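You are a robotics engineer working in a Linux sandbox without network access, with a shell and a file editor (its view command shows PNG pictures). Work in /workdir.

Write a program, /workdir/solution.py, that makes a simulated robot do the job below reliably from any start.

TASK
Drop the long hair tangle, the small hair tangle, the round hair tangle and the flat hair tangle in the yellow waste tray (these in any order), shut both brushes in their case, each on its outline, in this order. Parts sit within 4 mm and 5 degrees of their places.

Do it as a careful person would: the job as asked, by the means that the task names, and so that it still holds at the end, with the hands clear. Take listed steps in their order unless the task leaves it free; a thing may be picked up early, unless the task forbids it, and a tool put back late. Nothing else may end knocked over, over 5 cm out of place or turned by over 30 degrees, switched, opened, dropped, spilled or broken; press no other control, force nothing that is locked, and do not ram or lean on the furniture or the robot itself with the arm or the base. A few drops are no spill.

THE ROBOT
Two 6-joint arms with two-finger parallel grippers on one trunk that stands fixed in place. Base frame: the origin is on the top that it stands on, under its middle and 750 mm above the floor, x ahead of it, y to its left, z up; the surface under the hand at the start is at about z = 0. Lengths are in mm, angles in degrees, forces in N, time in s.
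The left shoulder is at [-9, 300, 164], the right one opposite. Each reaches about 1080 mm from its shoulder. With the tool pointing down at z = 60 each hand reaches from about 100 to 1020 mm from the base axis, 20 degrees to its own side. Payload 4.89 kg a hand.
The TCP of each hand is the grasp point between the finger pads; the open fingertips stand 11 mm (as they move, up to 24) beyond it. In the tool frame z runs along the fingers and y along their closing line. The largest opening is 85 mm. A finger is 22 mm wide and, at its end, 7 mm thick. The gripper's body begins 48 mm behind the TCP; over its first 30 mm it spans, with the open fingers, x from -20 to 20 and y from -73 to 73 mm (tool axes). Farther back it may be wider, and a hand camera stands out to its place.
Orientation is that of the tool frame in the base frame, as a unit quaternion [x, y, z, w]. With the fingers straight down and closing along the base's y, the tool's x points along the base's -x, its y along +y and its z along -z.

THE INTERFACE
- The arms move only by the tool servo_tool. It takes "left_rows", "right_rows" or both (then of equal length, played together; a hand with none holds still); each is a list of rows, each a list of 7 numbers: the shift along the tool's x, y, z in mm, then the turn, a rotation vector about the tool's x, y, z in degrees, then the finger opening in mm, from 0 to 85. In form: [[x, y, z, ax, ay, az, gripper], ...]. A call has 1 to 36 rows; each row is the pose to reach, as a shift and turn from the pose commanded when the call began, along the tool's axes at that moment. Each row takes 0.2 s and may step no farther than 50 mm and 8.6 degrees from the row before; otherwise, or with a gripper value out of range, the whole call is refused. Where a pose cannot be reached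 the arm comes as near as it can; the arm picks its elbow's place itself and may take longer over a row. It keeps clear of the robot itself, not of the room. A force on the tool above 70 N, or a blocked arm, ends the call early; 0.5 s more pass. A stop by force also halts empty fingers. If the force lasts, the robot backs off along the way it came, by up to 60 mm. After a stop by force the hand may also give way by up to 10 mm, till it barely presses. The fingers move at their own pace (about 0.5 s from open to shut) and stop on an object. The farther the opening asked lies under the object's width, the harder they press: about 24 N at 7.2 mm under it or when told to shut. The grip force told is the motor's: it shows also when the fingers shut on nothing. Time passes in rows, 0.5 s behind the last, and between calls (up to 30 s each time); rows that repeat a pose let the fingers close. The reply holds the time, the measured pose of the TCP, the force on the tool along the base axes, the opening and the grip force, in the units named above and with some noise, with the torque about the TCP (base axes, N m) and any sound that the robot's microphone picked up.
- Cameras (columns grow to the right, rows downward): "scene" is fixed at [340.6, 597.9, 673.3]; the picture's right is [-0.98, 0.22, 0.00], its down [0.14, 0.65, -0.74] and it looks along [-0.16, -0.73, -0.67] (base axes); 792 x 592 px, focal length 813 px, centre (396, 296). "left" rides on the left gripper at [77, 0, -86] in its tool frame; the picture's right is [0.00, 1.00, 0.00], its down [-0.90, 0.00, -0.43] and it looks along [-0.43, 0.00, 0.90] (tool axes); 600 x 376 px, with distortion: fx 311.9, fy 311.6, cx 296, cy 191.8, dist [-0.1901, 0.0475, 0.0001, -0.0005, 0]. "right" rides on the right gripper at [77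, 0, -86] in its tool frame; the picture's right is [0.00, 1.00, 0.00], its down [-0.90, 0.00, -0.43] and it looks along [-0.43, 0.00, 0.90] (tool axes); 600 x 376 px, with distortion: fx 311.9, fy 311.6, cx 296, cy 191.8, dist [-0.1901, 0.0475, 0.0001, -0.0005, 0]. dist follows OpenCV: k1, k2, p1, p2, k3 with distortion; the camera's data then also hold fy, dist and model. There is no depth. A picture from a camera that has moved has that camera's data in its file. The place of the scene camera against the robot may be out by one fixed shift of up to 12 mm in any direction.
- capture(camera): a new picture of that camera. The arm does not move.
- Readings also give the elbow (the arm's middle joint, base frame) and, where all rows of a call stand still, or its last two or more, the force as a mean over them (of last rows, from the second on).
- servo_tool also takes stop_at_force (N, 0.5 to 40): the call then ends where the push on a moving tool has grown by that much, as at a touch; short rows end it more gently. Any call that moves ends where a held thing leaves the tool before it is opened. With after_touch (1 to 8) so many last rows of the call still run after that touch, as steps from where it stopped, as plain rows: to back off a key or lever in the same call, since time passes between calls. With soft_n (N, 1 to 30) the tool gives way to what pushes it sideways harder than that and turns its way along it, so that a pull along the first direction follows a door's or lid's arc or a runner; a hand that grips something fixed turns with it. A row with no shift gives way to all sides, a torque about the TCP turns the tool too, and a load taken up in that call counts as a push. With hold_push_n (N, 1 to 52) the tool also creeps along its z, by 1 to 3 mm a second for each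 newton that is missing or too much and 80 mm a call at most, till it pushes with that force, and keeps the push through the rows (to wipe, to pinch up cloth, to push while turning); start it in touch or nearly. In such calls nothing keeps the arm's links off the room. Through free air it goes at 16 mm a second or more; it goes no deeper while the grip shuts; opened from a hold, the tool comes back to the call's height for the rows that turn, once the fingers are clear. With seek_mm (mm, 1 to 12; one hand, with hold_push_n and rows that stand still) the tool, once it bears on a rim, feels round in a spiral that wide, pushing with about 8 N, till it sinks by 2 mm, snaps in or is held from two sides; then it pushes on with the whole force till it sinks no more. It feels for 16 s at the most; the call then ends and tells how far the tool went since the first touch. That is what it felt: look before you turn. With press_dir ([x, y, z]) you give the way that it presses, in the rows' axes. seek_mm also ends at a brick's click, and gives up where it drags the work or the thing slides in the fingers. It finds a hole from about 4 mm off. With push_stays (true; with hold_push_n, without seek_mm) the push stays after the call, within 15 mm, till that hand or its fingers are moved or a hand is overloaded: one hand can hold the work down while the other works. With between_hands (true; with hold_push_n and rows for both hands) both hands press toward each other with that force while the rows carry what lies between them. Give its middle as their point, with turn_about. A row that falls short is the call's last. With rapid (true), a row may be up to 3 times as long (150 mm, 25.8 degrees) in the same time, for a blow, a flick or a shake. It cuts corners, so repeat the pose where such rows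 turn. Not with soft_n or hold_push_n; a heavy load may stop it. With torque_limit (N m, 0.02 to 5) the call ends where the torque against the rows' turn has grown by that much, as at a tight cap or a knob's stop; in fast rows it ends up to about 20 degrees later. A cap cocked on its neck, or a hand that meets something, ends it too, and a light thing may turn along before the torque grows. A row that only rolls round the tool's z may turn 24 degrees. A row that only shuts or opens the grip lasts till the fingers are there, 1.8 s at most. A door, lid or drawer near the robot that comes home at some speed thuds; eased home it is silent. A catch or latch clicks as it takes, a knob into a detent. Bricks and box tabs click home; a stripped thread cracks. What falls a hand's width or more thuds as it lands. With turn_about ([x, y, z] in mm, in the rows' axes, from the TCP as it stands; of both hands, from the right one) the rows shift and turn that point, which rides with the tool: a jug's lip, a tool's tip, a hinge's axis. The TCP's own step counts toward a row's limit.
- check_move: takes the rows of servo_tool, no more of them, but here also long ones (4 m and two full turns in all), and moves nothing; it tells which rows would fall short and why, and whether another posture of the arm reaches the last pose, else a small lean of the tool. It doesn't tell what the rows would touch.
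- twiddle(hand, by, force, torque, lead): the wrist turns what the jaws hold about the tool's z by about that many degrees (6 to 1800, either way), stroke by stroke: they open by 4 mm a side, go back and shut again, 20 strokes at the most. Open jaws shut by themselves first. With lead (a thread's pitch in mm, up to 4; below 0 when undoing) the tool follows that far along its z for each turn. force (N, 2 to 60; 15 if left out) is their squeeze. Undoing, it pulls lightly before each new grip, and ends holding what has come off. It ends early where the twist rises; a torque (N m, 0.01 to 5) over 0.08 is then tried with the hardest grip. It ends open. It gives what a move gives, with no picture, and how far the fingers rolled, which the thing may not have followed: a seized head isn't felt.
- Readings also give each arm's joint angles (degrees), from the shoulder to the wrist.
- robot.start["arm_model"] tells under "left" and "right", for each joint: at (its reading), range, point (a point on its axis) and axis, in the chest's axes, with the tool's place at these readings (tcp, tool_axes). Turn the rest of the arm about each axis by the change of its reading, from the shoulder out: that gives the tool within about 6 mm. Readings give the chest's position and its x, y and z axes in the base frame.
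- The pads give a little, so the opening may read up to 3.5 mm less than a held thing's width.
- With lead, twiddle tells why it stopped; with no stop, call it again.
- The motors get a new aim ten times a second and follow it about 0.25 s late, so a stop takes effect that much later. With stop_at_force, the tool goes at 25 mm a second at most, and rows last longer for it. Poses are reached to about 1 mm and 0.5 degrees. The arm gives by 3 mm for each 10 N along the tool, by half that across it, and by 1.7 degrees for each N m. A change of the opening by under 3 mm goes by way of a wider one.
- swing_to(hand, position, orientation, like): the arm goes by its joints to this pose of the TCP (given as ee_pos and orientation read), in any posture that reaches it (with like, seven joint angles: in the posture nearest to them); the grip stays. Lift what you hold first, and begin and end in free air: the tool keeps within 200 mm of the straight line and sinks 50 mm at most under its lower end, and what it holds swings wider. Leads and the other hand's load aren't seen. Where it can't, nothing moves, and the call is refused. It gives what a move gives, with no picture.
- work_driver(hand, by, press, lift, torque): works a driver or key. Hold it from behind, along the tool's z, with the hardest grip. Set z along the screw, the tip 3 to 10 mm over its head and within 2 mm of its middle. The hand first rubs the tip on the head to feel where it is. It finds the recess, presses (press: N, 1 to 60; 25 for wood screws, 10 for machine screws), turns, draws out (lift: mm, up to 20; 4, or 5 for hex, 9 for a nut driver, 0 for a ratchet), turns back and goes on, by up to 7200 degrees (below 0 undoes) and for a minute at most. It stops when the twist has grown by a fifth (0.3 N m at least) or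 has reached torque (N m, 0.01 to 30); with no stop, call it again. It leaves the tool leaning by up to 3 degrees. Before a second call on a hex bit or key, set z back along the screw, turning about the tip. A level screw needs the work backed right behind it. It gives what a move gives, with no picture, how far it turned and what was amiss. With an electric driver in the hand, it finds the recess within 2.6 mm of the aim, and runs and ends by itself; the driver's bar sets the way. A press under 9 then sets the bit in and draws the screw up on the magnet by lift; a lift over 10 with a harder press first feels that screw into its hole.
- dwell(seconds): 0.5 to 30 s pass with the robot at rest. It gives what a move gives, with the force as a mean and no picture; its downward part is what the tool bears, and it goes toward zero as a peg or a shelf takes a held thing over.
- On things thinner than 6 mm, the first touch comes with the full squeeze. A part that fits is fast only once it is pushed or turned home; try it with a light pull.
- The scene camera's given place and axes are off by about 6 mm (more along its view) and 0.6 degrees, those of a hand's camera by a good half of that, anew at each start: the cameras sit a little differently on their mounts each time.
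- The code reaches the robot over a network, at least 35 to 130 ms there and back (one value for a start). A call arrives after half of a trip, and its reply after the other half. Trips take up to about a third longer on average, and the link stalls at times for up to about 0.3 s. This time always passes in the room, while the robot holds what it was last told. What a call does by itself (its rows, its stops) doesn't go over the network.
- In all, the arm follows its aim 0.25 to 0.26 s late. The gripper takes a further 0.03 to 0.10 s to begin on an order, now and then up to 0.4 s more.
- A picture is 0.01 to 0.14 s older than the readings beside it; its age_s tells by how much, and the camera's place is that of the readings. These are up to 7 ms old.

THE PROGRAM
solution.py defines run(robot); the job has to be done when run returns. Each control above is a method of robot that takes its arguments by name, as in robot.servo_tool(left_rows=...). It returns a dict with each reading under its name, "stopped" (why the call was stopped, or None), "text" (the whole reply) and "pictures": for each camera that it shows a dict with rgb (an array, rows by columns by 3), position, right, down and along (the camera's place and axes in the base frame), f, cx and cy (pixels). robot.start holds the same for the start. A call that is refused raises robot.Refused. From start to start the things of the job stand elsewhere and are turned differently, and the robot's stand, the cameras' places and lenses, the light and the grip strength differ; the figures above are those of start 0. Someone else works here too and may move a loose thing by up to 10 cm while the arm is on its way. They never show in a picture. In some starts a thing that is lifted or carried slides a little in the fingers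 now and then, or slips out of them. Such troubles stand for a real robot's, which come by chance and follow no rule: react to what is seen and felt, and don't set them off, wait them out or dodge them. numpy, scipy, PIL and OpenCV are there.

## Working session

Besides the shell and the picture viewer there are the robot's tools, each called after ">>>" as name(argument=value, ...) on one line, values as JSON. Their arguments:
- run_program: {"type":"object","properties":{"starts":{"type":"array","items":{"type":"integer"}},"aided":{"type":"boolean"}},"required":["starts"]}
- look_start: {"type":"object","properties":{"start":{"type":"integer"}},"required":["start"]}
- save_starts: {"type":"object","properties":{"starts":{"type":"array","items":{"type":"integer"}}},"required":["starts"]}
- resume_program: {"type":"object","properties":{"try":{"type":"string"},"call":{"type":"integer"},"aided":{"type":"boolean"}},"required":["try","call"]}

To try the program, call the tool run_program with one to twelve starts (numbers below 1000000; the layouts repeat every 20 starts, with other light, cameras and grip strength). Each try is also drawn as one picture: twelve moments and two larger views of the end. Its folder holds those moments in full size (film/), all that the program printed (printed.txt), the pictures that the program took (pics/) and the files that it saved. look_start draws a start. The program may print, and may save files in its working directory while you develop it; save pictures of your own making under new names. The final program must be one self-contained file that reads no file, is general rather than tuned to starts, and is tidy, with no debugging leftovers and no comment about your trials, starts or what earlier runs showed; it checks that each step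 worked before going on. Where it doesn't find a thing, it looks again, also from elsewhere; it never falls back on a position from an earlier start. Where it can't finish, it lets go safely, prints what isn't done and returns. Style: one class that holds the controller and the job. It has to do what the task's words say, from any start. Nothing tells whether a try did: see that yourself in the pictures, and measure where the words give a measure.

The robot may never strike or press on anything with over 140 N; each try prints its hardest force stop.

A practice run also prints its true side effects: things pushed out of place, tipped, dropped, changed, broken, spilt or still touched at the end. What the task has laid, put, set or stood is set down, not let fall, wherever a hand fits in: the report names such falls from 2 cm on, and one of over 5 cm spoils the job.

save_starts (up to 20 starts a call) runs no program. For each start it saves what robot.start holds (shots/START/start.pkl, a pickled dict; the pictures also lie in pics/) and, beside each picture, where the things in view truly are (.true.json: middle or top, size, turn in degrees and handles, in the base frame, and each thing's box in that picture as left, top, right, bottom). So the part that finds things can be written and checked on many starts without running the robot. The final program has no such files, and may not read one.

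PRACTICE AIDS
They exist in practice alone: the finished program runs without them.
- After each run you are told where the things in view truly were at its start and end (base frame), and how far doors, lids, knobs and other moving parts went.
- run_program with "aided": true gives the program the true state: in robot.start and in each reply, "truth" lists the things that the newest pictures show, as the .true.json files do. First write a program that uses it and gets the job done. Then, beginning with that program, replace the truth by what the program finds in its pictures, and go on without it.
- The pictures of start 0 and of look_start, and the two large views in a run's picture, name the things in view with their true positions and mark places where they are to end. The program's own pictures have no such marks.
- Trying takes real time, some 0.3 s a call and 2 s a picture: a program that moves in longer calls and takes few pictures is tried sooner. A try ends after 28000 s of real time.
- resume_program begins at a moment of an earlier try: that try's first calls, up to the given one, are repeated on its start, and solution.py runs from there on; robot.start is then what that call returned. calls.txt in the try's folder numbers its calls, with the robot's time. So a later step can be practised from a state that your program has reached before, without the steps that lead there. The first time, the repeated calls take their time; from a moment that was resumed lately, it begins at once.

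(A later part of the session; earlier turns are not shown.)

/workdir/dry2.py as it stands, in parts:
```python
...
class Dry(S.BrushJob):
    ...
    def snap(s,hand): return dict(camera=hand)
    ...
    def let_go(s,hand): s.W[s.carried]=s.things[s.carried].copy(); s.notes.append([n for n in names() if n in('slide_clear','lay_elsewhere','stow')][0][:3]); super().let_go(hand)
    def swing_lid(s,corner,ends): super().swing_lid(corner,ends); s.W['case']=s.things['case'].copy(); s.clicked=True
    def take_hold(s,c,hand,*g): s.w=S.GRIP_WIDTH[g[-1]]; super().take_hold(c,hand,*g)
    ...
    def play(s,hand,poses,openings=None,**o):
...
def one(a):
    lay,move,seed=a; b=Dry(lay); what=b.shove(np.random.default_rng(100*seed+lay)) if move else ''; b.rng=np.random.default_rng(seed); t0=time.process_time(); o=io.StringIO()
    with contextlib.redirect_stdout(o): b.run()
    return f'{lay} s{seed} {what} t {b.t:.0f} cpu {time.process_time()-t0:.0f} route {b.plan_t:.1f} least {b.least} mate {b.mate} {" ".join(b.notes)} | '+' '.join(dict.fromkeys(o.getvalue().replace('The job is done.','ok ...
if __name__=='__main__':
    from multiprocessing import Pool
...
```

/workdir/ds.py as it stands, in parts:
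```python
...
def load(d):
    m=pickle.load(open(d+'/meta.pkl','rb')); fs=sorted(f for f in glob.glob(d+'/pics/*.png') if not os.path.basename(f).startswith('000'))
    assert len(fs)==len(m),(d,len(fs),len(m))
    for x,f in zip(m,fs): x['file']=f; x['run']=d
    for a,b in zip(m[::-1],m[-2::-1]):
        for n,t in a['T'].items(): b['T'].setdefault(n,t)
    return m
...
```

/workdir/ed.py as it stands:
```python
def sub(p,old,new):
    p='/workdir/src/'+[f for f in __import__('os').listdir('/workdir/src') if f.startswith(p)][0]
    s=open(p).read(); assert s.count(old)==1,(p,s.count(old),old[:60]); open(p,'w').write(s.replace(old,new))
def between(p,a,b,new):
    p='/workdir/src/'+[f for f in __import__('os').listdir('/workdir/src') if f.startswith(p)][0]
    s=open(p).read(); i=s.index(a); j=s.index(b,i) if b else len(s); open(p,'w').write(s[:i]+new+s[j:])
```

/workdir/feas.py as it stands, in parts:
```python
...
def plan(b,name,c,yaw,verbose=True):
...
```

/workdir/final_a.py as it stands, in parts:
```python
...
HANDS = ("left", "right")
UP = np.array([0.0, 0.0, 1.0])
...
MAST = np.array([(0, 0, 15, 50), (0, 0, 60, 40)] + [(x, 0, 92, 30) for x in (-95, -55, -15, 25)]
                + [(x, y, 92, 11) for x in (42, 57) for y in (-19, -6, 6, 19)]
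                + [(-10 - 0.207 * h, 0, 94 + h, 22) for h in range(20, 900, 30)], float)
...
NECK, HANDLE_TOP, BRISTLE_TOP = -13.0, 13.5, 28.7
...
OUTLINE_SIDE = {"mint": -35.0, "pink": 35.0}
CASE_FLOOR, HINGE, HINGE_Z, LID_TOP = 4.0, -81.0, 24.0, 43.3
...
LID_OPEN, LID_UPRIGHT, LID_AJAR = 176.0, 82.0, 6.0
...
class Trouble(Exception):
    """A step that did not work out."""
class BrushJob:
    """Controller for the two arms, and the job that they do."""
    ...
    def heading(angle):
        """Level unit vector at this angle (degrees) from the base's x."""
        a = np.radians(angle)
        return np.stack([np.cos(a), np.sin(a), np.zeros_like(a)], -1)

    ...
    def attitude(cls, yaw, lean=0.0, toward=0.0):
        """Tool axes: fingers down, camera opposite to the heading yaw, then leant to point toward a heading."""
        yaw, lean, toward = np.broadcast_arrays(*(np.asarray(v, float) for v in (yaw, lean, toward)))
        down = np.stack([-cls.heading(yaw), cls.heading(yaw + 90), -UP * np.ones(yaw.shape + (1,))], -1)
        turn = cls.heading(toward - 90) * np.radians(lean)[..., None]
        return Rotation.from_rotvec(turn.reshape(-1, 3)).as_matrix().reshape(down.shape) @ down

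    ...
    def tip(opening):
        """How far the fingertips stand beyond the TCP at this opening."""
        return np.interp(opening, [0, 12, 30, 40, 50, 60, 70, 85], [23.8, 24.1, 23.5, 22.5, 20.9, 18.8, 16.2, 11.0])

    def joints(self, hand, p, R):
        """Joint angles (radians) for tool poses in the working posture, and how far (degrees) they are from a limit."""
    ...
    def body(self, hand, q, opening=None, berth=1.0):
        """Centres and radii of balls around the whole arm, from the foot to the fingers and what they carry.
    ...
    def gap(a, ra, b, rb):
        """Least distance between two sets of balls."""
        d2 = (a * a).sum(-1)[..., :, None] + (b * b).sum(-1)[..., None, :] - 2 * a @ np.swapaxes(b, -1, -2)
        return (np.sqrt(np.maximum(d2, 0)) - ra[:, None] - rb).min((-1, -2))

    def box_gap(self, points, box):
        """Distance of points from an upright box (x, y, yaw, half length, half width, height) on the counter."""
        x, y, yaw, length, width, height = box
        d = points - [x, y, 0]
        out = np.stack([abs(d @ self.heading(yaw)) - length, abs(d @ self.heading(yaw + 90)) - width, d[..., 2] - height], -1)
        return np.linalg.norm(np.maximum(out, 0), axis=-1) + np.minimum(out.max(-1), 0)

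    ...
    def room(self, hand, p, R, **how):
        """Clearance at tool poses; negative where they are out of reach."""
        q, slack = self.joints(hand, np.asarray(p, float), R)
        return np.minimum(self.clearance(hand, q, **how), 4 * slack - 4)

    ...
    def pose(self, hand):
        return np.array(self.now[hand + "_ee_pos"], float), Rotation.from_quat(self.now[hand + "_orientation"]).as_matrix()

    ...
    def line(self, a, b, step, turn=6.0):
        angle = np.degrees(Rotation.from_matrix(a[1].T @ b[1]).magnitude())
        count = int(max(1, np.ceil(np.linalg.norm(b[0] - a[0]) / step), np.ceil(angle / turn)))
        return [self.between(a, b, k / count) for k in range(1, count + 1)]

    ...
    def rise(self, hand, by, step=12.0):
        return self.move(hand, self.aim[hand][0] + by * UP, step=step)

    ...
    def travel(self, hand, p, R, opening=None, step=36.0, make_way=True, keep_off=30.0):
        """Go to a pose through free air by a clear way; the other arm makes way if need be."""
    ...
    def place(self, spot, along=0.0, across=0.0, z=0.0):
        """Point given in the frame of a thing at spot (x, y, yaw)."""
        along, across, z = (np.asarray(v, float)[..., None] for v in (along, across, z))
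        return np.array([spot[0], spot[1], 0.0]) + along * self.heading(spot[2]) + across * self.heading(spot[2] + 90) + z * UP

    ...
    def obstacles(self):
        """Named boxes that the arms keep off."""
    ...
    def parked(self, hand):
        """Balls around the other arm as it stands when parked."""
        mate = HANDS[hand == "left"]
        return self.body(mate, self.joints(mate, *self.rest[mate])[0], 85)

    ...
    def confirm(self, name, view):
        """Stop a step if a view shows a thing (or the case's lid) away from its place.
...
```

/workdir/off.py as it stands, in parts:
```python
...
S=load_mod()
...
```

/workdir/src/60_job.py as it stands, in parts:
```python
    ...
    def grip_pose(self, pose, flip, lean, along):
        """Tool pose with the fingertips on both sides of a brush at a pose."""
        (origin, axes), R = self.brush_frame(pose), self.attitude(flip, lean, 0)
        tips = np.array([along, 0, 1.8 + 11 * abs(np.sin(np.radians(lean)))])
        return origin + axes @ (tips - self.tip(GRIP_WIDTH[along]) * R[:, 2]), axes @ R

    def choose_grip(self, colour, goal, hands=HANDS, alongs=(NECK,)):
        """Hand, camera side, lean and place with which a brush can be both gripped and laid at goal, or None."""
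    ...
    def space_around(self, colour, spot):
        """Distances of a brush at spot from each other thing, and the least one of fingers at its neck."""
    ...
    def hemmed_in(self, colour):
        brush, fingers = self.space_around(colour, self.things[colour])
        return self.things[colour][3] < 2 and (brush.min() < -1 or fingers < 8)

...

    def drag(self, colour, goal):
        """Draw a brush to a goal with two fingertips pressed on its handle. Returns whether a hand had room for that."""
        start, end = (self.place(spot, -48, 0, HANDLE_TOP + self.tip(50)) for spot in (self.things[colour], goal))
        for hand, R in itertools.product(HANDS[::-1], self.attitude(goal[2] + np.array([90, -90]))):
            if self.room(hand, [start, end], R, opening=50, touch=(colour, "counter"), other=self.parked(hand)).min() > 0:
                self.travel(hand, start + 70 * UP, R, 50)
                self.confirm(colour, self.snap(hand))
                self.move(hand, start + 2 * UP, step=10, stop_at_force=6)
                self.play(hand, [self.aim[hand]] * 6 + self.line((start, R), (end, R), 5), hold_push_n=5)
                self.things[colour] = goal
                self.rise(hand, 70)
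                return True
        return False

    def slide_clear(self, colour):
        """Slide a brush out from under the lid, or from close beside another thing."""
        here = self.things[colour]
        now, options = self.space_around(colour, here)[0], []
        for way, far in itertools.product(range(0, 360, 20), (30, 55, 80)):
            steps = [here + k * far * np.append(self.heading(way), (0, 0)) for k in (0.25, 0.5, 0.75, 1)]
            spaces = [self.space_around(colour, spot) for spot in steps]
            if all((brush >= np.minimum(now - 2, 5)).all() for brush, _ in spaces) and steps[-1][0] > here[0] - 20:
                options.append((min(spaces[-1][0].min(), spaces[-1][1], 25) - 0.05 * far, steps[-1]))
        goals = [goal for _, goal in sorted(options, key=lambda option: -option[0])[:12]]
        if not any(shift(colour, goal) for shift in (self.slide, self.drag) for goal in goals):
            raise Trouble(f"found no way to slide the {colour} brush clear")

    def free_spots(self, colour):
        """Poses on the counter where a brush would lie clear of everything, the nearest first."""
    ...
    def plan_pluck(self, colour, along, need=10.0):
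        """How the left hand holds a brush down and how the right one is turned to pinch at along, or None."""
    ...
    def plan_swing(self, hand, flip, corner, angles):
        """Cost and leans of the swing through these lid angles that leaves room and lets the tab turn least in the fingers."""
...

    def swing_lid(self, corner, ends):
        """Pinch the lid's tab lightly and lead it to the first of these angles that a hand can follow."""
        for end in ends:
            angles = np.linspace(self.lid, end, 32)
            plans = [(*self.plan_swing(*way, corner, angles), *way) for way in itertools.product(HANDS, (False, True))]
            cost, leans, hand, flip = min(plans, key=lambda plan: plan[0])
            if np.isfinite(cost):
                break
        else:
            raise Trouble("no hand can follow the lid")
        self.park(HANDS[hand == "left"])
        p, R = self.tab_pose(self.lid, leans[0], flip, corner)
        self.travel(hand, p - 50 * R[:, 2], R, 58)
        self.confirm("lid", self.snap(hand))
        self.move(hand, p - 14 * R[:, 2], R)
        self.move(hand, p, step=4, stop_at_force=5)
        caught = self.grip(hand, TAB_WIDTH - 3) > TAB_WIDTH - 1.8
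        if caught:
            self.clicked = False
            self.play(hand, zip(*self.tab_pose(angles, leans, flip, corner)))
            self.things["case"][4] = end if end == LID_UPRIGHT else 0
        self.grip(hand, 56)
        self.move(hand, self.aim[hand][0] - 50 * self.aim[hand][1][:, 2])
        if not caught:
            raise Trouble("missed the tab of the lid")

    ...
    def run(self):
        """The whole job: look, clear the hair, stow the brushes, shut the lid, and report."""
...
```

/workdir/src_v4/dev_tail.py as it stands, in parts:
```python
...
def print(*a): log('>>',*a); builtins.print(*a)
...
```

```bash
cd /workdir; (timeout 1700 python3 hard.py 12 hard2.pkl 4,5,6 > hard2.log 2>&1; echo done >> hard2.log) & 
sleep 575; cat /workdir/hard2.log
```

```text
1 4 sto sto [] ok 
0 4 sto sto [] ok 
3 4 sto sto [] ok 
2 4 sto sto [] ok 
5 4 sto sto [] ok 
6 4 lay sto sto [] ok 
7 4 lay sto sto [] ok 
8 4 sli lay sto sto [] ok 
9 4 sto sto [] ok 
10 4  [] Setback: found no way to slide the pink brush clear. Giving up: too many setbacks. Not done: 2 of the tangles were not seen to land in the tray; the mint brush is not on its outline; the pink brush is
11 4 lay sto sto [] ok 
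12 4 lay sto sto [] ok 
13 4  [] Setback: found no way to slide the mint brush clear. Giving up: too many setbacks. Not done: 4 of the tangles were not seen to land in the tray; the mint brush is not on its outline; the pink brush is
14 4 sto sto [] ok 
15 4 sto sto [] ok 
16 4 sto sto [] ok 
17 4 lay sto sto [] ok 
18 4 sto sto [] ok 
19 4 sto sto [] ok 
4 4  [] Setback: found no better place for the mint brush. Giving up: too many setbacks. Not done: 4 of the tangles were not seen to land in the tray; the mint brush is not on its outline; the pink brush is n
0 5 sto sto [] ok 
1 5 sto sto [] ok 
3 5 sto sto [] ok 
2 5 sto sto [('hold_down/pluck', True, 9), ('hold_down/pluck', True, 5), ('park/pluck', True, 4)] ok 
5 5 lay sto sto [] ok 
6 5 sto sto [] ok 
4 5 lay lay sto sto [] ok 
```

```bash
sleep 560; tail -n +26 /workdir/hard2.log
```

```text
6 5 sto sto [] ok 
4 5 lay lay sto sto [] ok 
7 5 lay sto sto [] ok 
8 5 lay sto sto [] ok 
9 5 sto sto [] ok 
10 5 sto sto [] Setback: no hand can follow the lid. Giving up: too many setbacks. Not done: the case is not shut. 
12 5 sto sto [('hold_down/pluck', True, 4)] ok 
13 5  [] Setback: found no way to slide the mint brush clear. Giving up: too many setbacks. Not done: 4 of the tangles were not seen to land in the tray; the mint brush is not on its outline; the pink brush is
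14 5  [] Setback: found no better place for the mint brush. Giving up: too many setbacks. Not done: 4 of the tangles were not seen to land in the tray; the mint brush is not on its outline; the pink brush is n
15 5 sto sto [] ok 
16 5 sto sto [] ok 
17 5  [] Setback: found no better place for the mint brush. Giving up: too many setbacks. Not done: 4 of the tangles were not seen to land in the tray; the mint brush is not on its outline; the pink brush is n
18 5  [] Setback: found no better place for the mint brush. Giving up: too many setbacks. Not done: the mint brush is not on its outline; the pink brush is not on its outline; the case is not shut. 
19 5 sto sto [] ok 
```

```bash
cd /workdir; cat > fails.py <<'E'
"""draw dry-run configurations: python3 fails.py JIT lay:seed ..."""
from dry2 import *
def setup(lay,seed,jit):
    b=Dry(lay); rng=np.random.default_rng(1000*seed+lay); b.rng=np.random.default_rng(seed)
    for n in b.W: b.W[n][:3]+=rng.normal(0,1,3)*(jit,jit,jit/2)
    b.things={k:v.copy() for k,v in b.W.items()}; b.wall=b.true_wall; b.busy=b.place(b.things["case"], [80, 80, -250, -250], [118, -118, 118, -118])[:, 1].max()
    return b
def top(b,label,extra=()):
    k=0.42; im=np.full((int(760*k),int(1250*k),3),255,np.uint8); P=lambda p:(int((380-p[1])*k),int((700-p[0])*k))
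    cv2.line(im,P((b.wall,400)),P((b.wall,-900)),(0,0,0)); cv2.line(im,P((b.wall-400,400)),P((b.wall-400,-900)),(160,160,160))
    for c,r in (((0,0),50),((-9,300),68),((-9,-300),68)): cv2.circle(im,P(c),int(r*k),(0,0,0))
    for n,(x,y,yaw,l,w,h) in b.obstacles()[1:]:
        cv2.polylines(im,[np.array([P(p) for p in b.place((x,y,yaw),[l,l,-l,-l],[w,-w,-w,w])])],True,dict(case=(150,0,0),tray=(0,180,220),mint=(0,160,0),pink=(180,0,255)).get(n,(200,200,200)))
    for p in extra: cv2.line(im,P(p),P(b.place(p,25)),(0,0,255))
    cv2.putText(im,label,(3,14),0,0.5,(0,0,0)); return im
def sheet(ims):
    while len(ims)%3: ims.append(0*ims[0])
    cv2.imwrite('v/a.png',np.vstack([np.hstack(ims[i:i+3]) for i in range(0,len(ims),3)]))
if __name__=='__main__':
    ims=[]
    for a in sys.argv[2:]:
        b=setup(*map(int,a.split(':')),float(sys.argv[1])); ims.append(top(b,a))
    sheet(ims)
E
sleep 420; tail -n +40 hard2.log | cut -c1-120;  python3 fails.py 12 10:4 13:4 4:4 10:5 13:5 14:5 17:5 18:5
```

```text
0 6 sto sto [('park/<lambda>', True, 8)] ok 
1 6 sto sto [] ok 
2 6 sto sto [] ok 
3 6 sto sto [] Setback: no hand can follow the lid. Giving up: too many setbacks. Not done: the case is not shut. 
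11 5 lay sto [] Setback: found no better place for the pink brush. Giving up: too many setbacks. Not done: the pink brus
5 6 lay sto sto [] Setback: no hand can follow the lid. Giving up: too many setbacks. Not done: the case is not shut. 
6 6 sto sto [] ok 
7 6 lay sto sto [] ok 
8 6 lay sto sto [] ok 
9 6 sto sto [('hold_down/pluck', True, 3), ('hold_down/pluck', True, 4)] ok 
10 6 sto sto [] ok 
11 6 lay sto sto [] ok 
12 6 sto sto [] ok 
13 6  [] Setback: found no way to slide the mint brush clear. Giving up: too many setbacks. Not done: 4 of the tangles w
14 6 sto sto [] ok 
15 6 sto sto [] ok 
16 6 sto sto [] ok 
```

View /workdir/v/a.png

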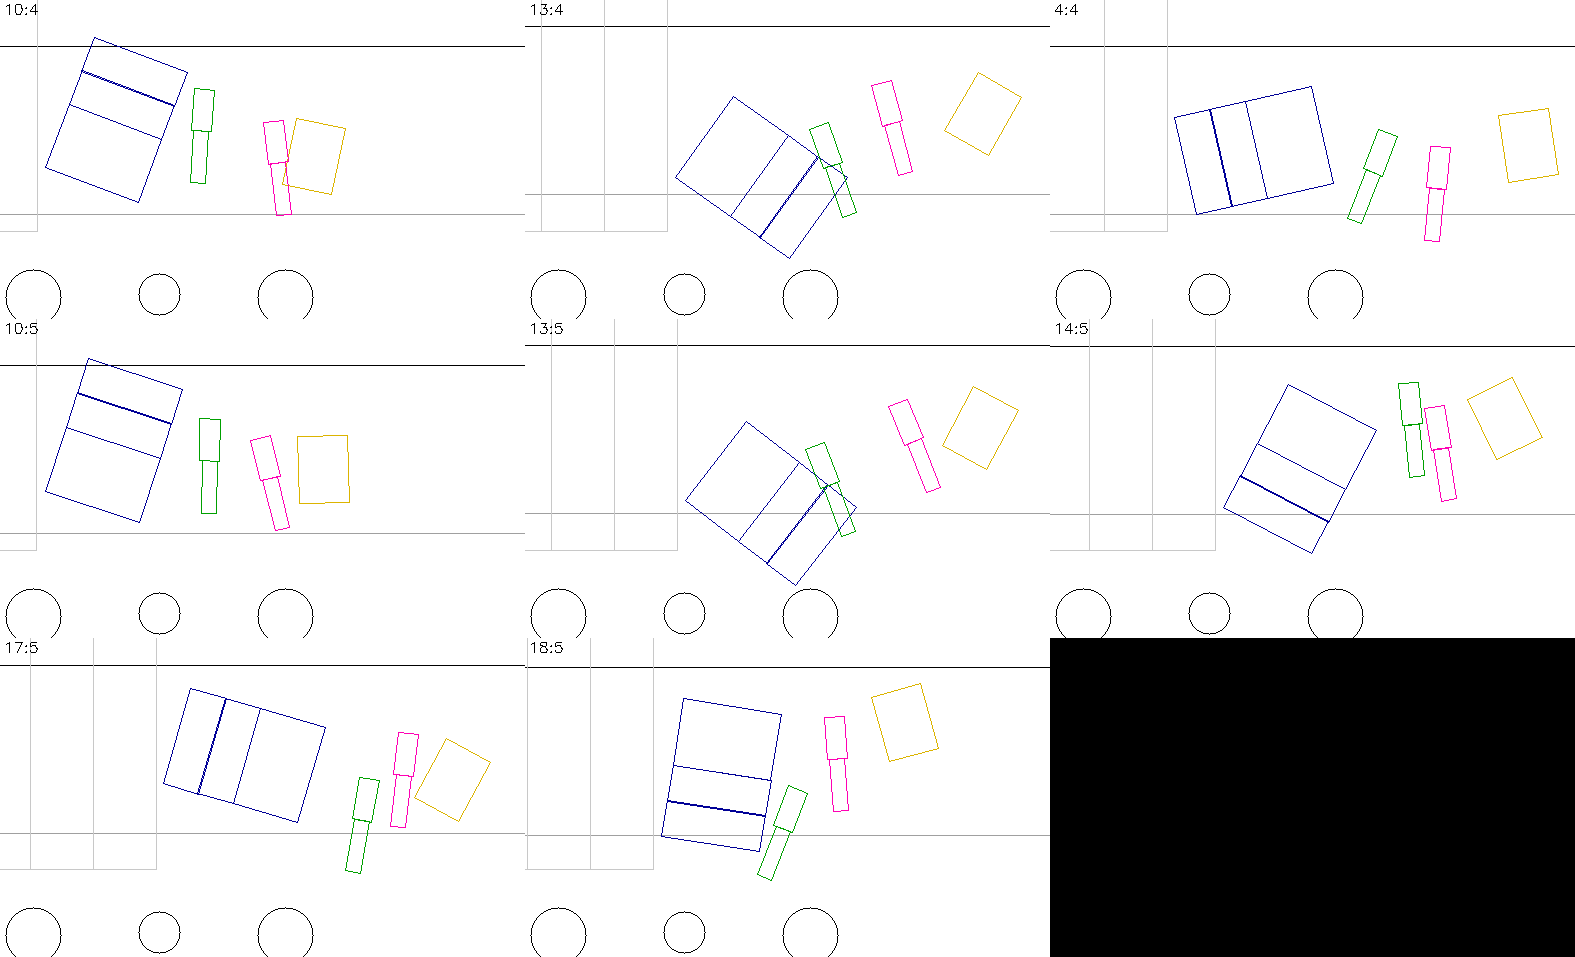

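```bash
cd /workdir; tail -n 5 hard2.log | cut -c1-150; cat > t16.py <<'E'
from fails import *
import itertools
def terms(b,hand,p,R,opening,touch):
    q,slack=b.joints(hand,p,R); c,r=b.body(hand,q,opening); U,F,W,G=6,18,27,37
    d=dict(slack=4*slack-4,selfup=b.gap(c[W:],r[W:],c[:U+6],r[:U+6])-5,selffore=b.gap(c[G:],r[G:],c[F:W+1],r[F:W+1])+20,mast=b.gap(c[F:],r[F:],S.MAST[:,:3],S.MAST[:,3]),wall=(b.wall-c[:,0]-r).min(),mate=b.gap(c,r,*b.parked(hand)))
    for n,box in b.obstacles():
        part=slice(F,51 if n in touch else None); d[n]=min(d.get(n,999),(b.box_gap(c[part],box)-r[part]).min())
    k=min(d,key=d.get); return f'{k}:{d[k]:.0f}'
if __name__=='__main__':
  for a in sys.argv[1:]:
    b=setup(*map(int,a.split(':')),12); c='mint'; here=b.things[c]; print(a,here,b.wall,'hemmed',b.hemmed_in(c),'pluck',[bool(b.plan_pluck(c,x)) for x in b.hair[c]],'grip here',b.choose_grip(c,here),'any',b.choose_grip(c,here,alongs=tuple(S.GRIP_WIDTH)),'free',len(b.free_spots(c)))
    for hand,flip in itertools.product(S.HANDS,(0,180)):
        print('   ',hand,flip,[terms(b,hand,*b.grip_pose(here,flip,lean,S.NECK),35,(c,'counter')) for lean in (0,12,-12,25,-25)])
E
python3 t16.py 4:4 14:5 17:5 18:5
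```

```text
12 6 sto sto [] ok 
13 6  [] Setback: found no way to slide the mint brush clear. Giving up: too many setbacks. Not done: 4 of the tangles were not seen to land in the tr
14 6 sto sto [] ok 
15 6 sto sto [] ok 
16 6 sto sto [] ok 
4:4 [ 278.4  -385.14  -21.14    0.      0.  ] 590.0 hemmed False pluck [False, False] grip here None any ('right', 0, 0, 62.0) free 130
    left 0 ['mate:-76', 'mate:-95', 'mate:-69', 'mate:-84', 'mate:-71']
    left 180 ['mate:-76', 'mate:-95', 'mate:-66', 'mate:-84', 'mate:-43']
    right 0 ['selfup:-33', 'selfup:-75', 'selfup:0', 'slack:-137', 'mint:-2']
    right 180 ['selfup:-33', 'selfup:-75', 'slack:-2', 'slack:-137', 'slack:-7']
14:5 [ 436.11 -483.97    5.42    0.      0.  ] 634.0 hemmed False pluck [False, True] grip here None any ('right', 0, 0, -82.0) free 11
    left 0 ['slack:-68', 'slack:-68', 'slack:-68', 'slack:-68', 'slack:-68']
    left 180 ['slack:-68', 'slack:-68', 'slack:-68', 'slack:-68', 'slack:-68']
    right 0 ['pink:-4', 'pink:-3', 'pink:-3', 'selfup:-16', 'pink:-4']
    right 180 ['pink:-4', 'pink:-3', 'pink:-3', 'selfup:-16', 'pink:-4']
17:5 [ 253.67 -479.82  -10.24    0.      0.  ] 634.0 hemmed False pluck [False, False] grip here None any ('right', 0, 0, 62.0) free 34
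    left 0 ['mate:-114', 'mate:-111', 'mate:-71', 'mate:-81', 'slack:-68']
    left 180 ['mate:-114', 'mate:-111', 'mate:-71', 'mate:-81', 'slack:-68']
    right 0 ['selfup:-45', 'selfup:-114', 'selfup:3', 'selfup:-116', 'mint:-2']
    right 180 ['selfup:-45', 'selfup:-114', 'selfup:3', 'selfup:-116', 'mint:-2']
18:5 [ 234.41 -230.91  -20.76    0.      0.  ] 630.0 hemmed False pluck [True, True] grip here None any ('left', 0, 12, -82.0) free 57
    left 0 ['case:-1', 'case:-1', 'case:1', 'case:-3', 'mint:-2']
    left 180 ['case:-1', 'case:-1', 'case:1', 'case:-3', 'mint:-2']
    right 0 ['selfup:-3', 'selfup:-25', 'case:1', 'selfup:-37', 'mint:-2']
    right 180 ['selfup:-3', 'selfup:-25', 'case:1', 'selfup:-37', 'mint:-2']
```

```bash
cd /workdir; pkill -f hard.py; cat > t17.py <<'E'
from t16 import *
def lidcheck(b):
    out=[]
    b.aim=dict(b.rest); b.things.pop('mint',0); b.things.pop('pink',0); b.seats={c:np.array([S.OUTLINE_SIDE[c],0,90,4,0.]) for c in S.BRUSHES}
    for start,corner,ends in ((176,1,[82]),(82,-1,[0,12,25,40])):
        b.things['case'][4]=start
        for end in ends:
            ang=np.linspace(start,end,32); costs=[b.plan_swing(*w,corner,ang)[0] for w in itertools.product(S.HANDS,(False,True))]
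            if np.isfinite(min(costs)): break
        out.append((end,np.round(costs,1).tolist()))
    return out
if __name__=='__main__':
  ims=[]
  for lay,seed,jit in ((3,6,12),(3,6,0),(5,6,12),(5,6,0),(11,5,12),(11,5,0)):
    b=setup(lay,seed,jit); ims.append(top(b,f'{lay}:{seed} {jit}')); print(lay,seed,jit,b.things['case'],b.things['pink'],lidcheck(b))
  sheet(ims)
E
python3 t17.py
```

```text
3 6 12 [321.1   -8.96  -9.1    0.    82.  ] [ 376.53 -317.83  -12.96    0.      0.  ] [(82, [inf, inf, inf, inf]), (0, [1.9, 1.4, 2.0, 2.5])]
3 6 0 [329.69   6.81  -7.83   0.    82.  ] [ 388. -296.   -8.    0.    0.] [(82, [20.7, 19.9, 20.6, 21.0]), (0, [2.2, 1.7, 2.3, 2.7])]
5 6 12 [ 270.63 -171.86  -29.61    0.     82.  ] [ 304.15 -522.6    -4.75    0.      0.  ] [(82, [inf, inf, inf, inf]), (0, [1.9, 1.3, 1.8, 2.5])]
5 6 0 [ 282.61 -186.    -27.2     0.     82.  ] [ 312. -524.   -8.    0.    0.] [(82, [11.8, 11.1, 11.7, 12.3]), (0, [1.9, 1.3, 1.8, 2.4])]
11 5 12 [ 332.82 -174.4  -145.97    0.     82.  ] [ 398.49 -566.19    0.73    0.      0.  ] [(82, [9.1, 12.2, 5.0, 23.4]), (12, [5.8, 5.2, 3.9, 8.1])]
11 5 0 [ 326.93 -188.36 -146.05    0.     82.  ] [ 416. -576.    4.    0.    0.] [(82, [9.2, 12.0, 4.7, 12.4]), (12, [inf, 5.7, 4.1, 7.4])]
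```

View /workdir/v/a.png

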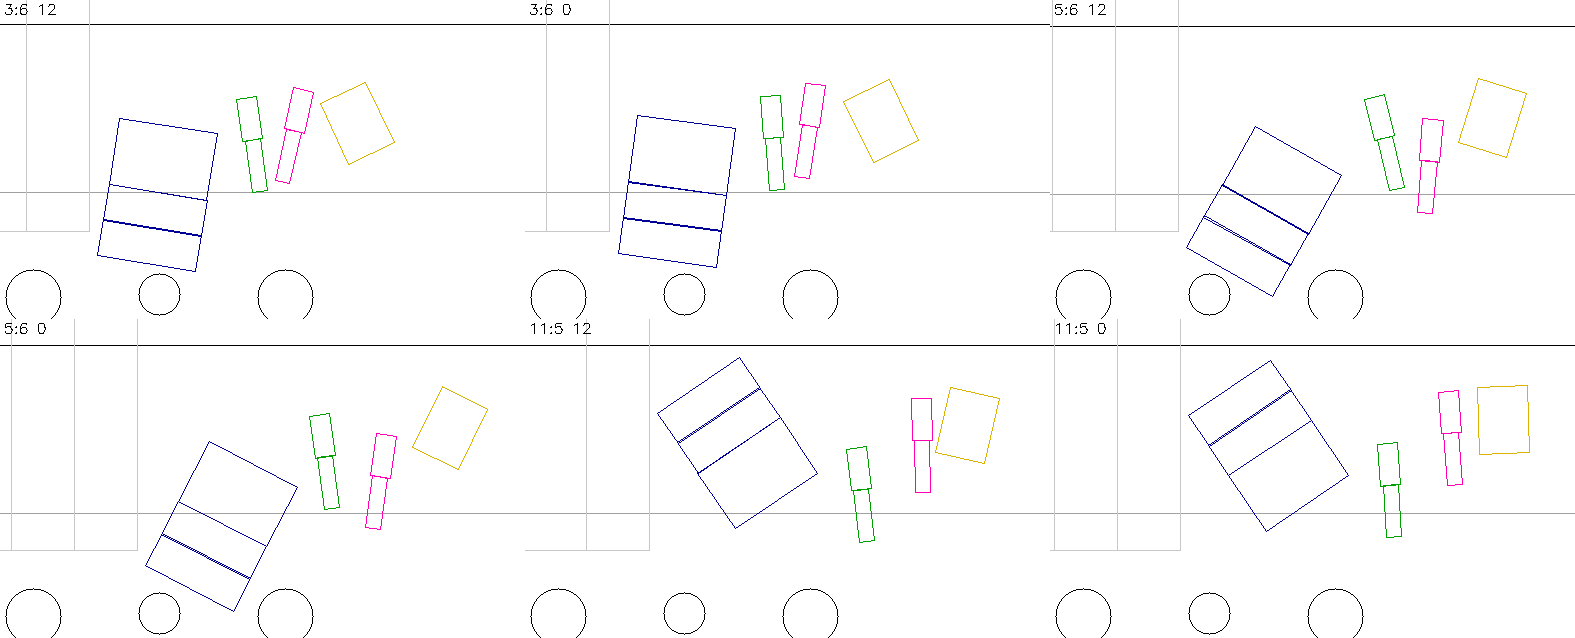

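```bash
cd /workdir; cat > t18.py <<'E'
from dry2 import *
import json
rows=[]
for l in range(20):
    T={}
    for f in glob.glob(f'shots/{l}/**/*.true.json',recursive=True):
        j=json.load(open(f)); j=j if isinstance(j,list) else j.get('things',j)
        for t in j: T[t['name']]=t
    b=Dry(l); W=b.W
    ref=[(n,T[n].get('middle')) for n in ('old toothbrush','lilac hairbrush','plastic cup') if n in T]
    off={'old toothbrush':0,'lilac hairbrush':145,'plastic cup':235}
    y0=ref[0][1][1]-off[ref[0][0]] if ref else np.nan
    print(l,'wall',b.true_wall,'y0',y0,*[f"{n} {W[n][0]-b.true_wall:.0f} {W[n][1]-(0 if np.isnan(y0) else y0):.0f} {W[n][2]:.0f} |" for n in ('case','mint','pink','tray')])
E
python3 t18.py
```

```text
0 wall 590.0 y0 nan case -334 90 173 | mint -342 -108 -8 | pink -286 -236 4 | tray -138 -400 -88 |Traceback (most recent call last):
  File "/workdir/t18.py", line 12, in <module>
    y0=ref[0][1][1]-off[ref[0][0]] if ref else np.nan
       ~~~~~~~~~^^^
TypeError: 'NoneType' object is not subscriptable
```

```bash
cd /workdir; python3 - <<'E'
import json,glob
f=glob.glob('shots/1/**/*scene*.true.json',recursive=True)[0]; print(str(json.load(open(f)))[:400])
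E
sed -i "s/T\[n\].get('middle')/next(v for k,v in T[n].items() if k.startswith('middle'))/" t18.py; python3 t18.py
```

```text
{'time_s': 0.0, 'things': [{'name': 'long hair tangle', 'centre': [353.0, -530.0, 32.0], 'corners': [[378.0, -530.0, 28.0], [376.0, -525.0, 31.0], [330.0, -523.0, 32.0], [332.0, -538.0, 31.0]], 'top_z': 38.0, 'box': [308, 403, 364, 434]}, {'name': 'waste tray', 'top': [473.0, -690.0, 4.0], 'size': [114.0, 154.0], 'yaw': -112.0}, {'name': 'small hair tangle', 'centre': [390.0, -551.0, 32.0], 'corne
0 wall 590.0 y0 nan case -334 90 173 | mint -342 -108 -8 | pink -286 -236 4 | tray -138 -400 -88 |Traceback (most recent call last):
  File "/workdir/t18.py", line 10, in <module>
    ref=[(n,next(v for k,v in T[n].items() if k.startswith('middle'))) for n in ('old toothbrush','lilac hairbrush','plastic cup') if n in T]
            ~~~~^^^^^^^^^^^^^^^^^^^^^^^^^^^^^^^^^^^^^^^^^^^^^^^^^^^^^
StopIteration
```

```bash
cd /workdir; sed -i "s/k.startswith('middle')/k=='centre'/" t18.py; python3 t18.py; cat > t19.py <<'E'
from fails import *
ims=[]
for l in range(20):
    b=setup(l,0,0); ims.append(cv2.resize(top(b,str(l)),None,fx=.7,fy=.7,interpolation=cv2.INTER_AREA))
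cv2.imwrite('v/a.png',np.vstack([np.hstack(ims[i:i+4]) for i in range(0,20,4)]))
E
python3 t19.py
```

```text
0 wall 590.0 y0 nan case -334 90 173 | mint -342 -108 -8 | pink -286 -236 4 | tray -138 -400 -88 |
1 wall 634.0 y0 115.0 case -175 -307 -49 | mint -206 -499 -4 | pink -326 -631 -24 | tray -158 -815 -112 |
2 wall 586.0 y0 nan case -286 70 -74 | mint -410 -100 -8 | pink -190 -276 -8 | tray -302 -424 -72 |
3 wall 642.0 y0 nan case -312 7 -8 | mint -282 -212 4 | pink -254 -296 -8 | tray -230 -468 -64 |
4 wall 590.0 y0 65.0 case -222 -240 -75 | mint -326 -445 -20 | pink -338 -605 0 | tray -230 -809 -92 |
5 wall 638.0 y0 115.0 case -355 -301 -27 | mint -278 -511 8 | pink -326 -639 -8 | tray -198 -807 -116 |
6 wall 634.0 y0 nan case -210 -104 -106 | mint -258 -300 -12 | pink -162 -492 -8 | tray -314 -616 -92 |
7 wall 634.0 y0 165.0 case -314 -284 -136 | mint -214 -501 8 | pink -322 -621 0 | tray -290 -785 -72 |
8 wall 634.0 y0 165.0 case -278 -349 -79 | mint -366 -501 8 | pink -274 -617 0 | tray -282 -789 -92 |
9 wall 634.0 y0 nan case -256 37 -150 | mint -382 -156 4 | pink -278 -348 8 | tray -318 -524 -120 |
10 wall 590.0 y0 nan case -260 134 150 | mint -222 -112 -8 | pink -286 -272 8 | tray -238 -396 -92 |
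11 wall 638.0 y0 nan case -311 -188 -146 | mint -346 -432 4 | pink -222 -576 4 | tray -178 -700 -88 |
12 wall 638.0 y0 65.0 case -226 -291 -65 | mint -210 -505 12 | pink -262 -625 8 | tray -186 -773 -104 |
13 wall 638.0 y0 115.0 case -319 -232 51 | mint -346 -479 20 | pink -230 -635 20 | tray -202 -811 -116 |
14 wall 634.0 y0 65.0 case -231 -318 -30 | mint -190 -541 -4 | pink -250 -613 0 | tray -178 -781 -64 |
15 wall 646.0 y0 nan case -285 36 -7 | mint -166 -188 -4 | pink -326 -300 4 | tray -202 -480 -76 |
16 wall 638.0 y0 nan case -253 -176 -83 | mint -298 -376 8 | pink -226 -476 4 | tray -198 -628 -100 |
17 wall 634.0 y0 65.0 case -235 -361 -110 | mint -374 -537 -4 | pink -274 -625 -8 | tray -270 -757 -104 |
18 wall 630.0 y0 nan case -166 -81 -13 | mint -414 -208 -16 | pink -222 -372 8 | tray -146 -508 -76 |
19 wall 634.0 y0 nan case -279 -63 -113 | mint -190 -252 -8 | pink -238 -340 -4 | tray -214 -512 -112 |
```

View /workdir/v/a.png

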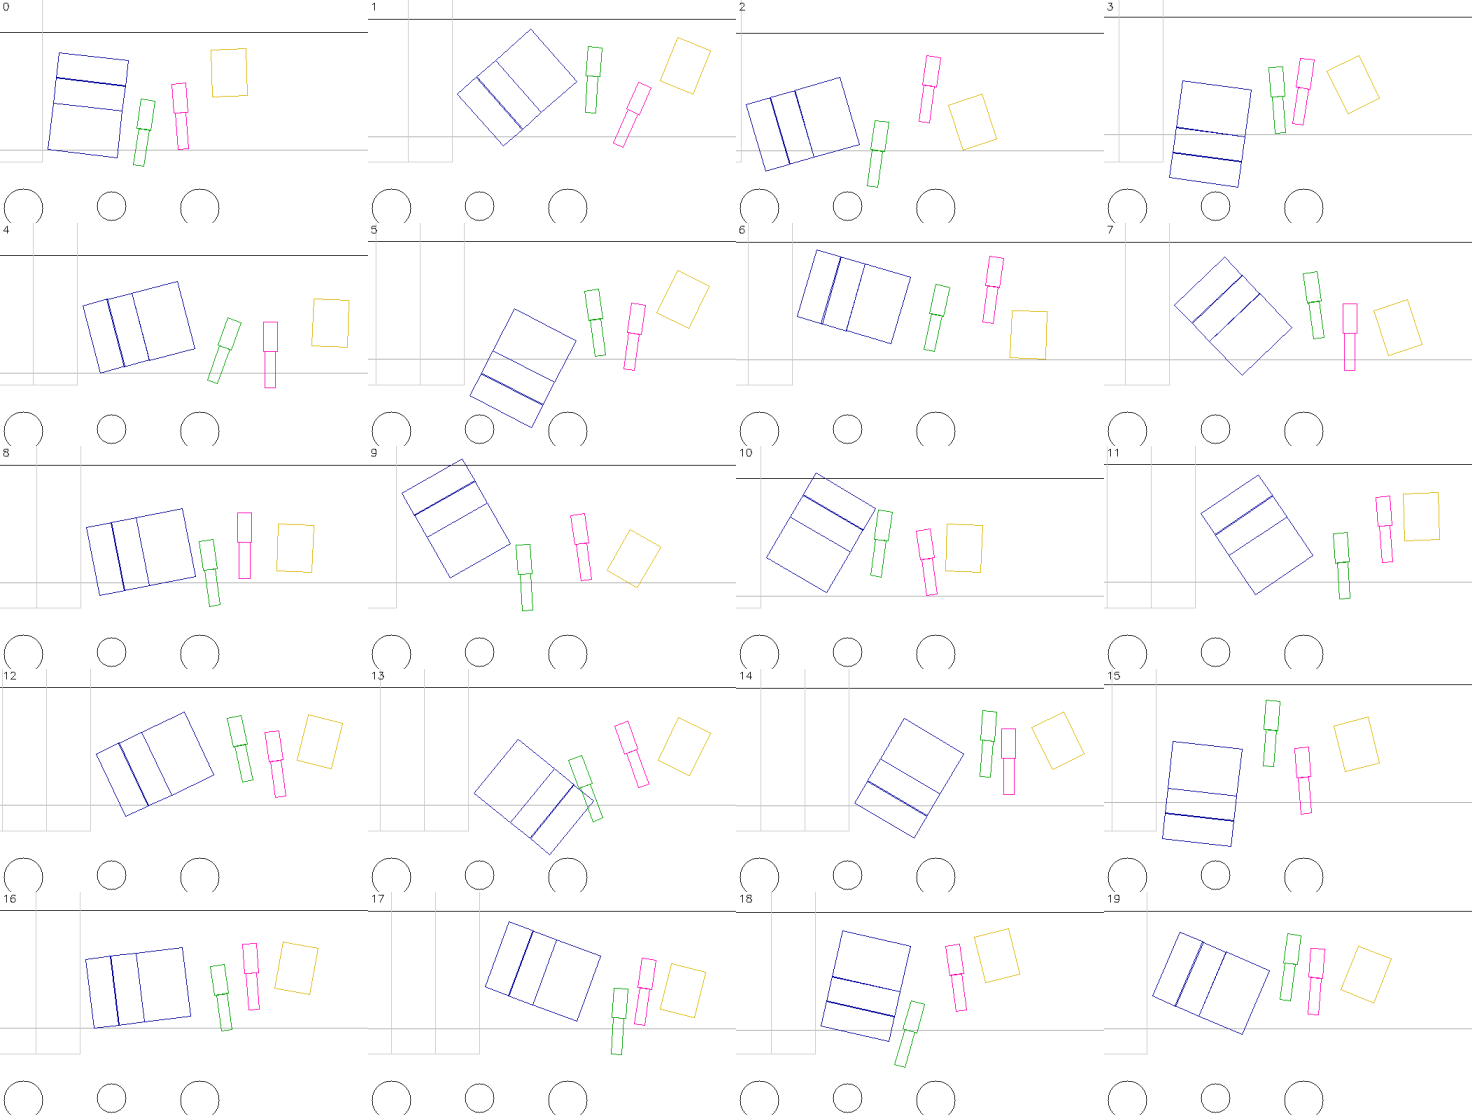

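```bash
cd /workdir; cat > gen.py <<'E'
"""dry runs on made-up layouts: python3 gen.py FAST MOVE from to | list"""
from dry2 import *
def pts(b,n,s):
    ext={'case':((-80,80),(-118,118)),'lid':((-243,-80),(-118,118)),'tray':((-60,60),(-80,80))}.get(n,((-112,112),(-19,19)))
    return b.place(s,*np.meshgrid(np.linspace(*ext[0],21),np.linspace(*ext[1],13))).reshape(-1,3)
def valid(b,W,wall,y0):
    P={n:pts(b,n,W['case' if n=='lid' else n]) for n in ('case','lid','tray','mint','pink')}
    box=lambda n:(*W[n][:3],*{'case':(80,118),'tray':(60,80)}.get(n,(112,19)),50)
    for n,p in P.items():
        if p[:,0].max()>wall-(0 if n=='lid' else 15) or p[:,1].max()>y0-25 or np.hypot(p[:,0],p[:,1]).min()<62 or np.hypot(p[:,0],abs(p[:,1])-300).min()<85: return False
        for m in W:
            if m!=n and (n,m)!=('lid','case') and b.box_gap(p+(0,0,1),box(m)).min()<(8 if n!='lid' else -8 if m in S.BRUSHES else 5): return False
    return True
class G(Dry):
    fast=False
    def __init__(s,seed,move=0):
        super().__init__(0); r=np.random.default_rng(seed); U=r.uniform
        s.true_wall=wall=r.choice([590,638,638]); y0=r.choice([65,65,115,115,165,165,215,265,315,365,390])
        while True:
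            W=dict(case=(wall+U(-360,-160),y0+U(-365,-230),U(-215,55)),mint=(wall+U(-415,-160),y0+U(-545,-445),r.normal(0,12)),pink=(wall+U(-400,-160),y0+U(-645,-600),r.normal(0,12)),tray=(wall+U(-325,-135),y0+U(-820,-755),U(-120,-60)))
            W={n:np.array([*v,0,176*(n=='case')],float) for n,v in W.items()}
            if valid(s,W,wall,y0): break
        s.what=''
        while move:
            n=r.choice(['case','tray','mint','pink']); d=np.append(s.heading(U(0,360))[:2]*U(40,100),(U(-15,15),0,0)); V=dict(W,**{n:W[n]+d})
            if valid(s,V,wall,y0) and V[n][0]>wall-420: W=V; s.what=str(n); break
        s.W=W; s.rng=np.random.default_rng(seed)
    def drag(s,name,goal):
        ok=super().drag(name,goal)
        if ok: s.W[name]=goal.copy(); s.notes.append('drag-'+name)
        return ok
    def route(s,hand,p,R,*a,**k):
        if not s.fast: return super().route(hand,p,R,*a,**k)
        s.aim[hand]=p,R; return []
    def attempt(s,*a,tries=5): return super().attempt(*a,tries=2 if s.fast else tries)
    def ready(b):
        b.things={k:v.copy() for k,v in b.W.items()}; b.wall=b.true_wall; b.busy=b.place(b.things["case"], [80, 80, -250, -250], [118, -118, 118, -118])[:, 1].max(); return b
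def one3(a):
    seed,move,fast=a; b=G(seed,move); b.fast=fast; o=io.StringIO(); t0=time.process_time()
    with contextlib.redirect_stdout(o): b.run()
    return f'{seed} {b.what} cpu {time.process_time()-t0:.0f} route {b.plan_t:.0f} {" ".join(b.notes)} | '+' '.join(dict.fromkeys(o.getvalue().replace('The job is done.','ok').replace('Setback: ','').split('Giving up')[0].split('\n')))[:200]
if __name__=='__main__':
    from multiprocessing import Pool
    seeds=list(map(int,sys.argv[3].split(','))) if len(sys.argv)==4 else range(int(sys.argv[3]),int(sys.argv[4]))
    with Pool(2) as pool:
        for r in pool.imap_unordered(one3,[(s,int(sys.argv[2]),int(sys.argv[1])) for s in seeds]): print(r,flush=True)
E
python3 - <<'E'
from ed import *
sub('60','''    def slide_clear(self, colour):
        """Slide a brush out from under the lid, or from close beside another thing."""
''','''    def supposing(self, name, pose, plan):
        """What a plan comes to if a thing stood at another pose."""
        here, self.things[name] = self.things[name], pose
        outcome = plan()
        self.things[name] = here
        return outcome

    def grippable(self, colour):
        return self.choose_grip(colour, self.things[colour]) is not None

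    def slide_clear(self, colour):
        """Slide a brush out from under the lid, or away from what keeps the hands from its neck."""
''')
sub('60','''        now, options = self.space_around(colour, here)[0], []
''','''        now, nearest, options = self.space_around(colour, here)[0], min(here[0] - 20, self.wall - 330), []
''')
sub('60','steps[-1][0] > here[0] - 20:','steps[-1][0] > nearest:')
sub('60','''        goals = [goal for _, goal in sorted(options, key=lambda option: -option[0])[:12]]
''','''        goals = [goal for _, goal in sorted(options, key=lambda option: -option[0])]
        goals = ([goal for goal in goals if self.supposing(colour, goal, lambda: self.grippable(colour))] or goals)[:12]
''')
sub('60','''        here = self.things[colour]
        for spot in self.free_spots(colour):
            self.things[colour] = spot
            workable = suits()
            self.things[colour] = here
            choice = workable and self.choose_grip(colour, spot)
''','''        if not self.grippable(colour):
            return self.slide_clear(colour)
        for spot in self.free_spots(colour):
            choice = self.choose_grip(colour, spot)
            choice = choice and self.supposing(colour, spot, suits) and choice
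''')
sub('60','''            choice = self.choose_grip(colour, spot)
            choice = choice and self.supposing(colour, spot, suits) and choice
            if choice:
''','''            choice = self.choose_grip(colour, spot)
            if choice and self.supposing(colour, spot, suits):
''')
E
(python3 gen.py 1 0 0 120 > g1.log 2>&1 &); sleep 570; wc -l g1.log; grep -v '| ok' g1.log
```

```text
38 g1.log
11  cpu 37 route 0  | found no better place for the pink brush. 
14  cpu 17 route 0 sto sto | no hand can follow the lid. 
```

```bash
cd /workdir; python3 - <<'E'
from ed import *
between('60','    def drag(self','    def supposing(self','''    def drag(self, name, goal):
        """Draw a brush or the case to a goal, two fingertips pressed on its handle or its floor. Returns whether a hand had room."""
        *point, turn = (0, -24, CASE_FLOOR, 0) if name == "case" else (-48, 0, HANDLE_TOP, 90)
        start, end = (self.place(spot, *point) + self.tip(40) * UP for spot in (self.things[name], goal))
        for hand, R in itertools.product(HANDS[::-1], self.attitude(goal[2] + turn + np.array([0, 180]))):
            how = dict(opening=40, touch=(name, "counter"), other=self.parked(hand))
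            if min(self.room(hand, start, R, **how), self.supposing(name, goal, lambda: self.room(hand, end, R, **how))) > 0:
                self.travel(hand, start + 70 * UP, R, 40)
                self.confirm(name, self.snap(hand))
                self.move(hand, start + 2 * UP, step=10, stop_at_force=6)
                self.play(hand, [self.aim[hand]] * 6 + self.line((start, R), (end, R), 5), hold_push_n=5)
                self.things[name] = goal
                self.rise(hand, 70)
                return True
        return False

''')
sub('60','''    def swing_lid(self, corner, ends):
        """Pinch the lid's tab lightly and lead it to the first of these angles that a hand can follow."""
        for end in ends:
            angles = np.linspace(self.lid, end, 32)
            plans = [(*self.plan_swing(*way, corner, angles), *way) for way in itertools.product(HANDS, (False, True))]
            cost, leans, hand, flip = min(plans, key=lambda plan: plan[0])
            if np.isfinite(cost):
                break
        else:
            raise Trouble("no hand can follow the lid")
        self.park''','''    def choose_swing(self, corner, ends):
        """Lid angles, leans, hand and camera side of a swing to the first of these ends that a hand can follow, or None."""
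        for end in ends:
            angles = np.linspace(self.lid, end, 32)
            plans = [(*self.plan_swing(*way, corner, angles), *way) for way in itertools.product(HANDS, (False, True))]
            cost, *plan = min(plans, key=lambda plan: plan[0])
            if np.isfinite(cost):
                return angles, *plan
        return None

    def shift_case(self, suits):
        """Draw the case a little way over free counter, to where it suits the next step."""
        def space(spot):
            points = self.place(spot, *np.meshgrid(np.linspace(-243 if self.lid > 120 else -100, 80, 9), np.linspace(-118, 118, 7)))
            return min((self.wall - points[..., 0]).min(), np.linalg.norm(points, axis=-1).min() - MAST[0, 3],
                       *(self.box_gap(points, box).min() for name, box in self.obstacles() if name not in ("case", "counter")))

        here = self.things["case"]
        for far, way in itertools.product((20, 35), (0, 45, -45, 90, -90, 135, -135, 180)):
            goal = here + far * np.append(self.heading(here[2] + way), (0, 0))
            if space(goal) >= min(space(here), 10) and self.supposing("case", goal, suits) and self.drag("case", goal):
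                return
        raise Trouble("found no better place for the case")

    def swing_lid(self, corner, ends):
        """Pinch the lid's tab lightly and lead it to the first of these angles that a hand can follow."""
        choice = self.choose_swing(corner, ends)
        if not choice:
            return self.shift_case(lambda: self.choose_swing(corner, ends))
        angles, leans, hand, flip = choice
        self.park''')
sub('60','''self.things["case"][4] = end if end == LID_UPRIGHT else 0''','''self.things["case"][4] = LID_UPRIGHT if corner > 0 else 0''')
s=open('dry2.py').read()
s=s.replace("super().swing_lid(corner,ends); s.W['case']=s.things['case'].copy(); s.clicked=True","super().swing_lid(corner,ends); s.W['case']=s.things['case'].copy(); s.clicked=s.lid==0")
open('dry2.py','w').write(s)
E
sleep 560; wc -l g1.log; grep -v '| ok' g1.log
```

```text
80 g1.log
11  cpu 37 route 0  | found no better place for the pink brush. 
14  cpu 17 route 0 sto sto | no hand can follow the lid. 
37  cpu 85 route 0 lay sli | found no better place for the pink brush. 
49  cpu 38 route 0 sli | found no better place for the mint brush. 
54  cpu 21 route 0  | found no way to slide the mint brush clear. 
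59  cpu 46 route 0 lay lay sto sto | no hand can follow the lid. 
65  cpu 31 route 0 lay lay sto sto | no hand can follow the lid. 
```

```bash
cd /workdir; sleep 570; wc -l g1.log; grep -v '| ok' g1.log
```

```text
120 g1.log
11  cpu 37 route 0  | found no better place for the pink brush. 
14  cpu 17 route 0 sto sto | no hand can follow the lid. 
37  cpu 85 route 0 lay sli | found no better place for the pink brush. 
49  cpu 38 route 0 sli | found no better place for the mint brush. 
54  cpu 21 route 0  | found no way to slide the mint brush clear. 
59  cpu 46 route 0 lay lay sto sto | no hand can follow the lid. 
65  cpu 31 route 0 lay lay sto sto | no hand can follow the lid. 
93  cpu 29 route 0 lay sto | the right arm is in the way. 
103  cpu 20 route 0 lay sto sto | no hand can follow the lid. 
116  cpu 57 route 0 sli | found no better place for the pink brush. 
```

```bash
cd /workdir; cat > gshow.py <<'E'
from gen import *
from fails import top,sheet
def final(seed,move):
    b=G(seed,move); b.fast=True; o=io.StringIO()
    b.attempt=lambda *a,**k: S.BrushJob.attempt(b,*a,tries=1)
    with contextlib.redirect_stdout(o): b.run()
    return b,o.getvalue()
def job(a):
    b,o=final(*a); st=dict(things=b.things,seats=b.seats,hair=b.hair,wall=b.wall,busy=b.busy,W=b.W)
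    return top(G(*a).ready(),f'{a[0]} start'),top(b,f'{a[0]} '+' '.join(b.notes)+' '+o.split('\n')[0][:50]),st
def load(seed,move=0):
    b=G(seed,move); b.__dict__.update(pickle.load(open('gstate.pkl','rb'))[seed]); b.aim=dict(b.rest); return b
if __name__=='__main__':
    from multiprocessing import Pool
    seeds=list(map(int,sys.argv[2].split(',')))
    with Pool(2) as pool: R=pool.map(job,[(s,int(sys.argv[1])) for s in seeds],1)
    pickle.dump({s:r[2] for s,r in zip(seeds,R)},open('gstate.pkl','wb')); sheet([r[1] for r in R])
E
python3 gshow.py 0 11,14,37,49,54,59,65,93,103,116
```

```text
(no output)
```

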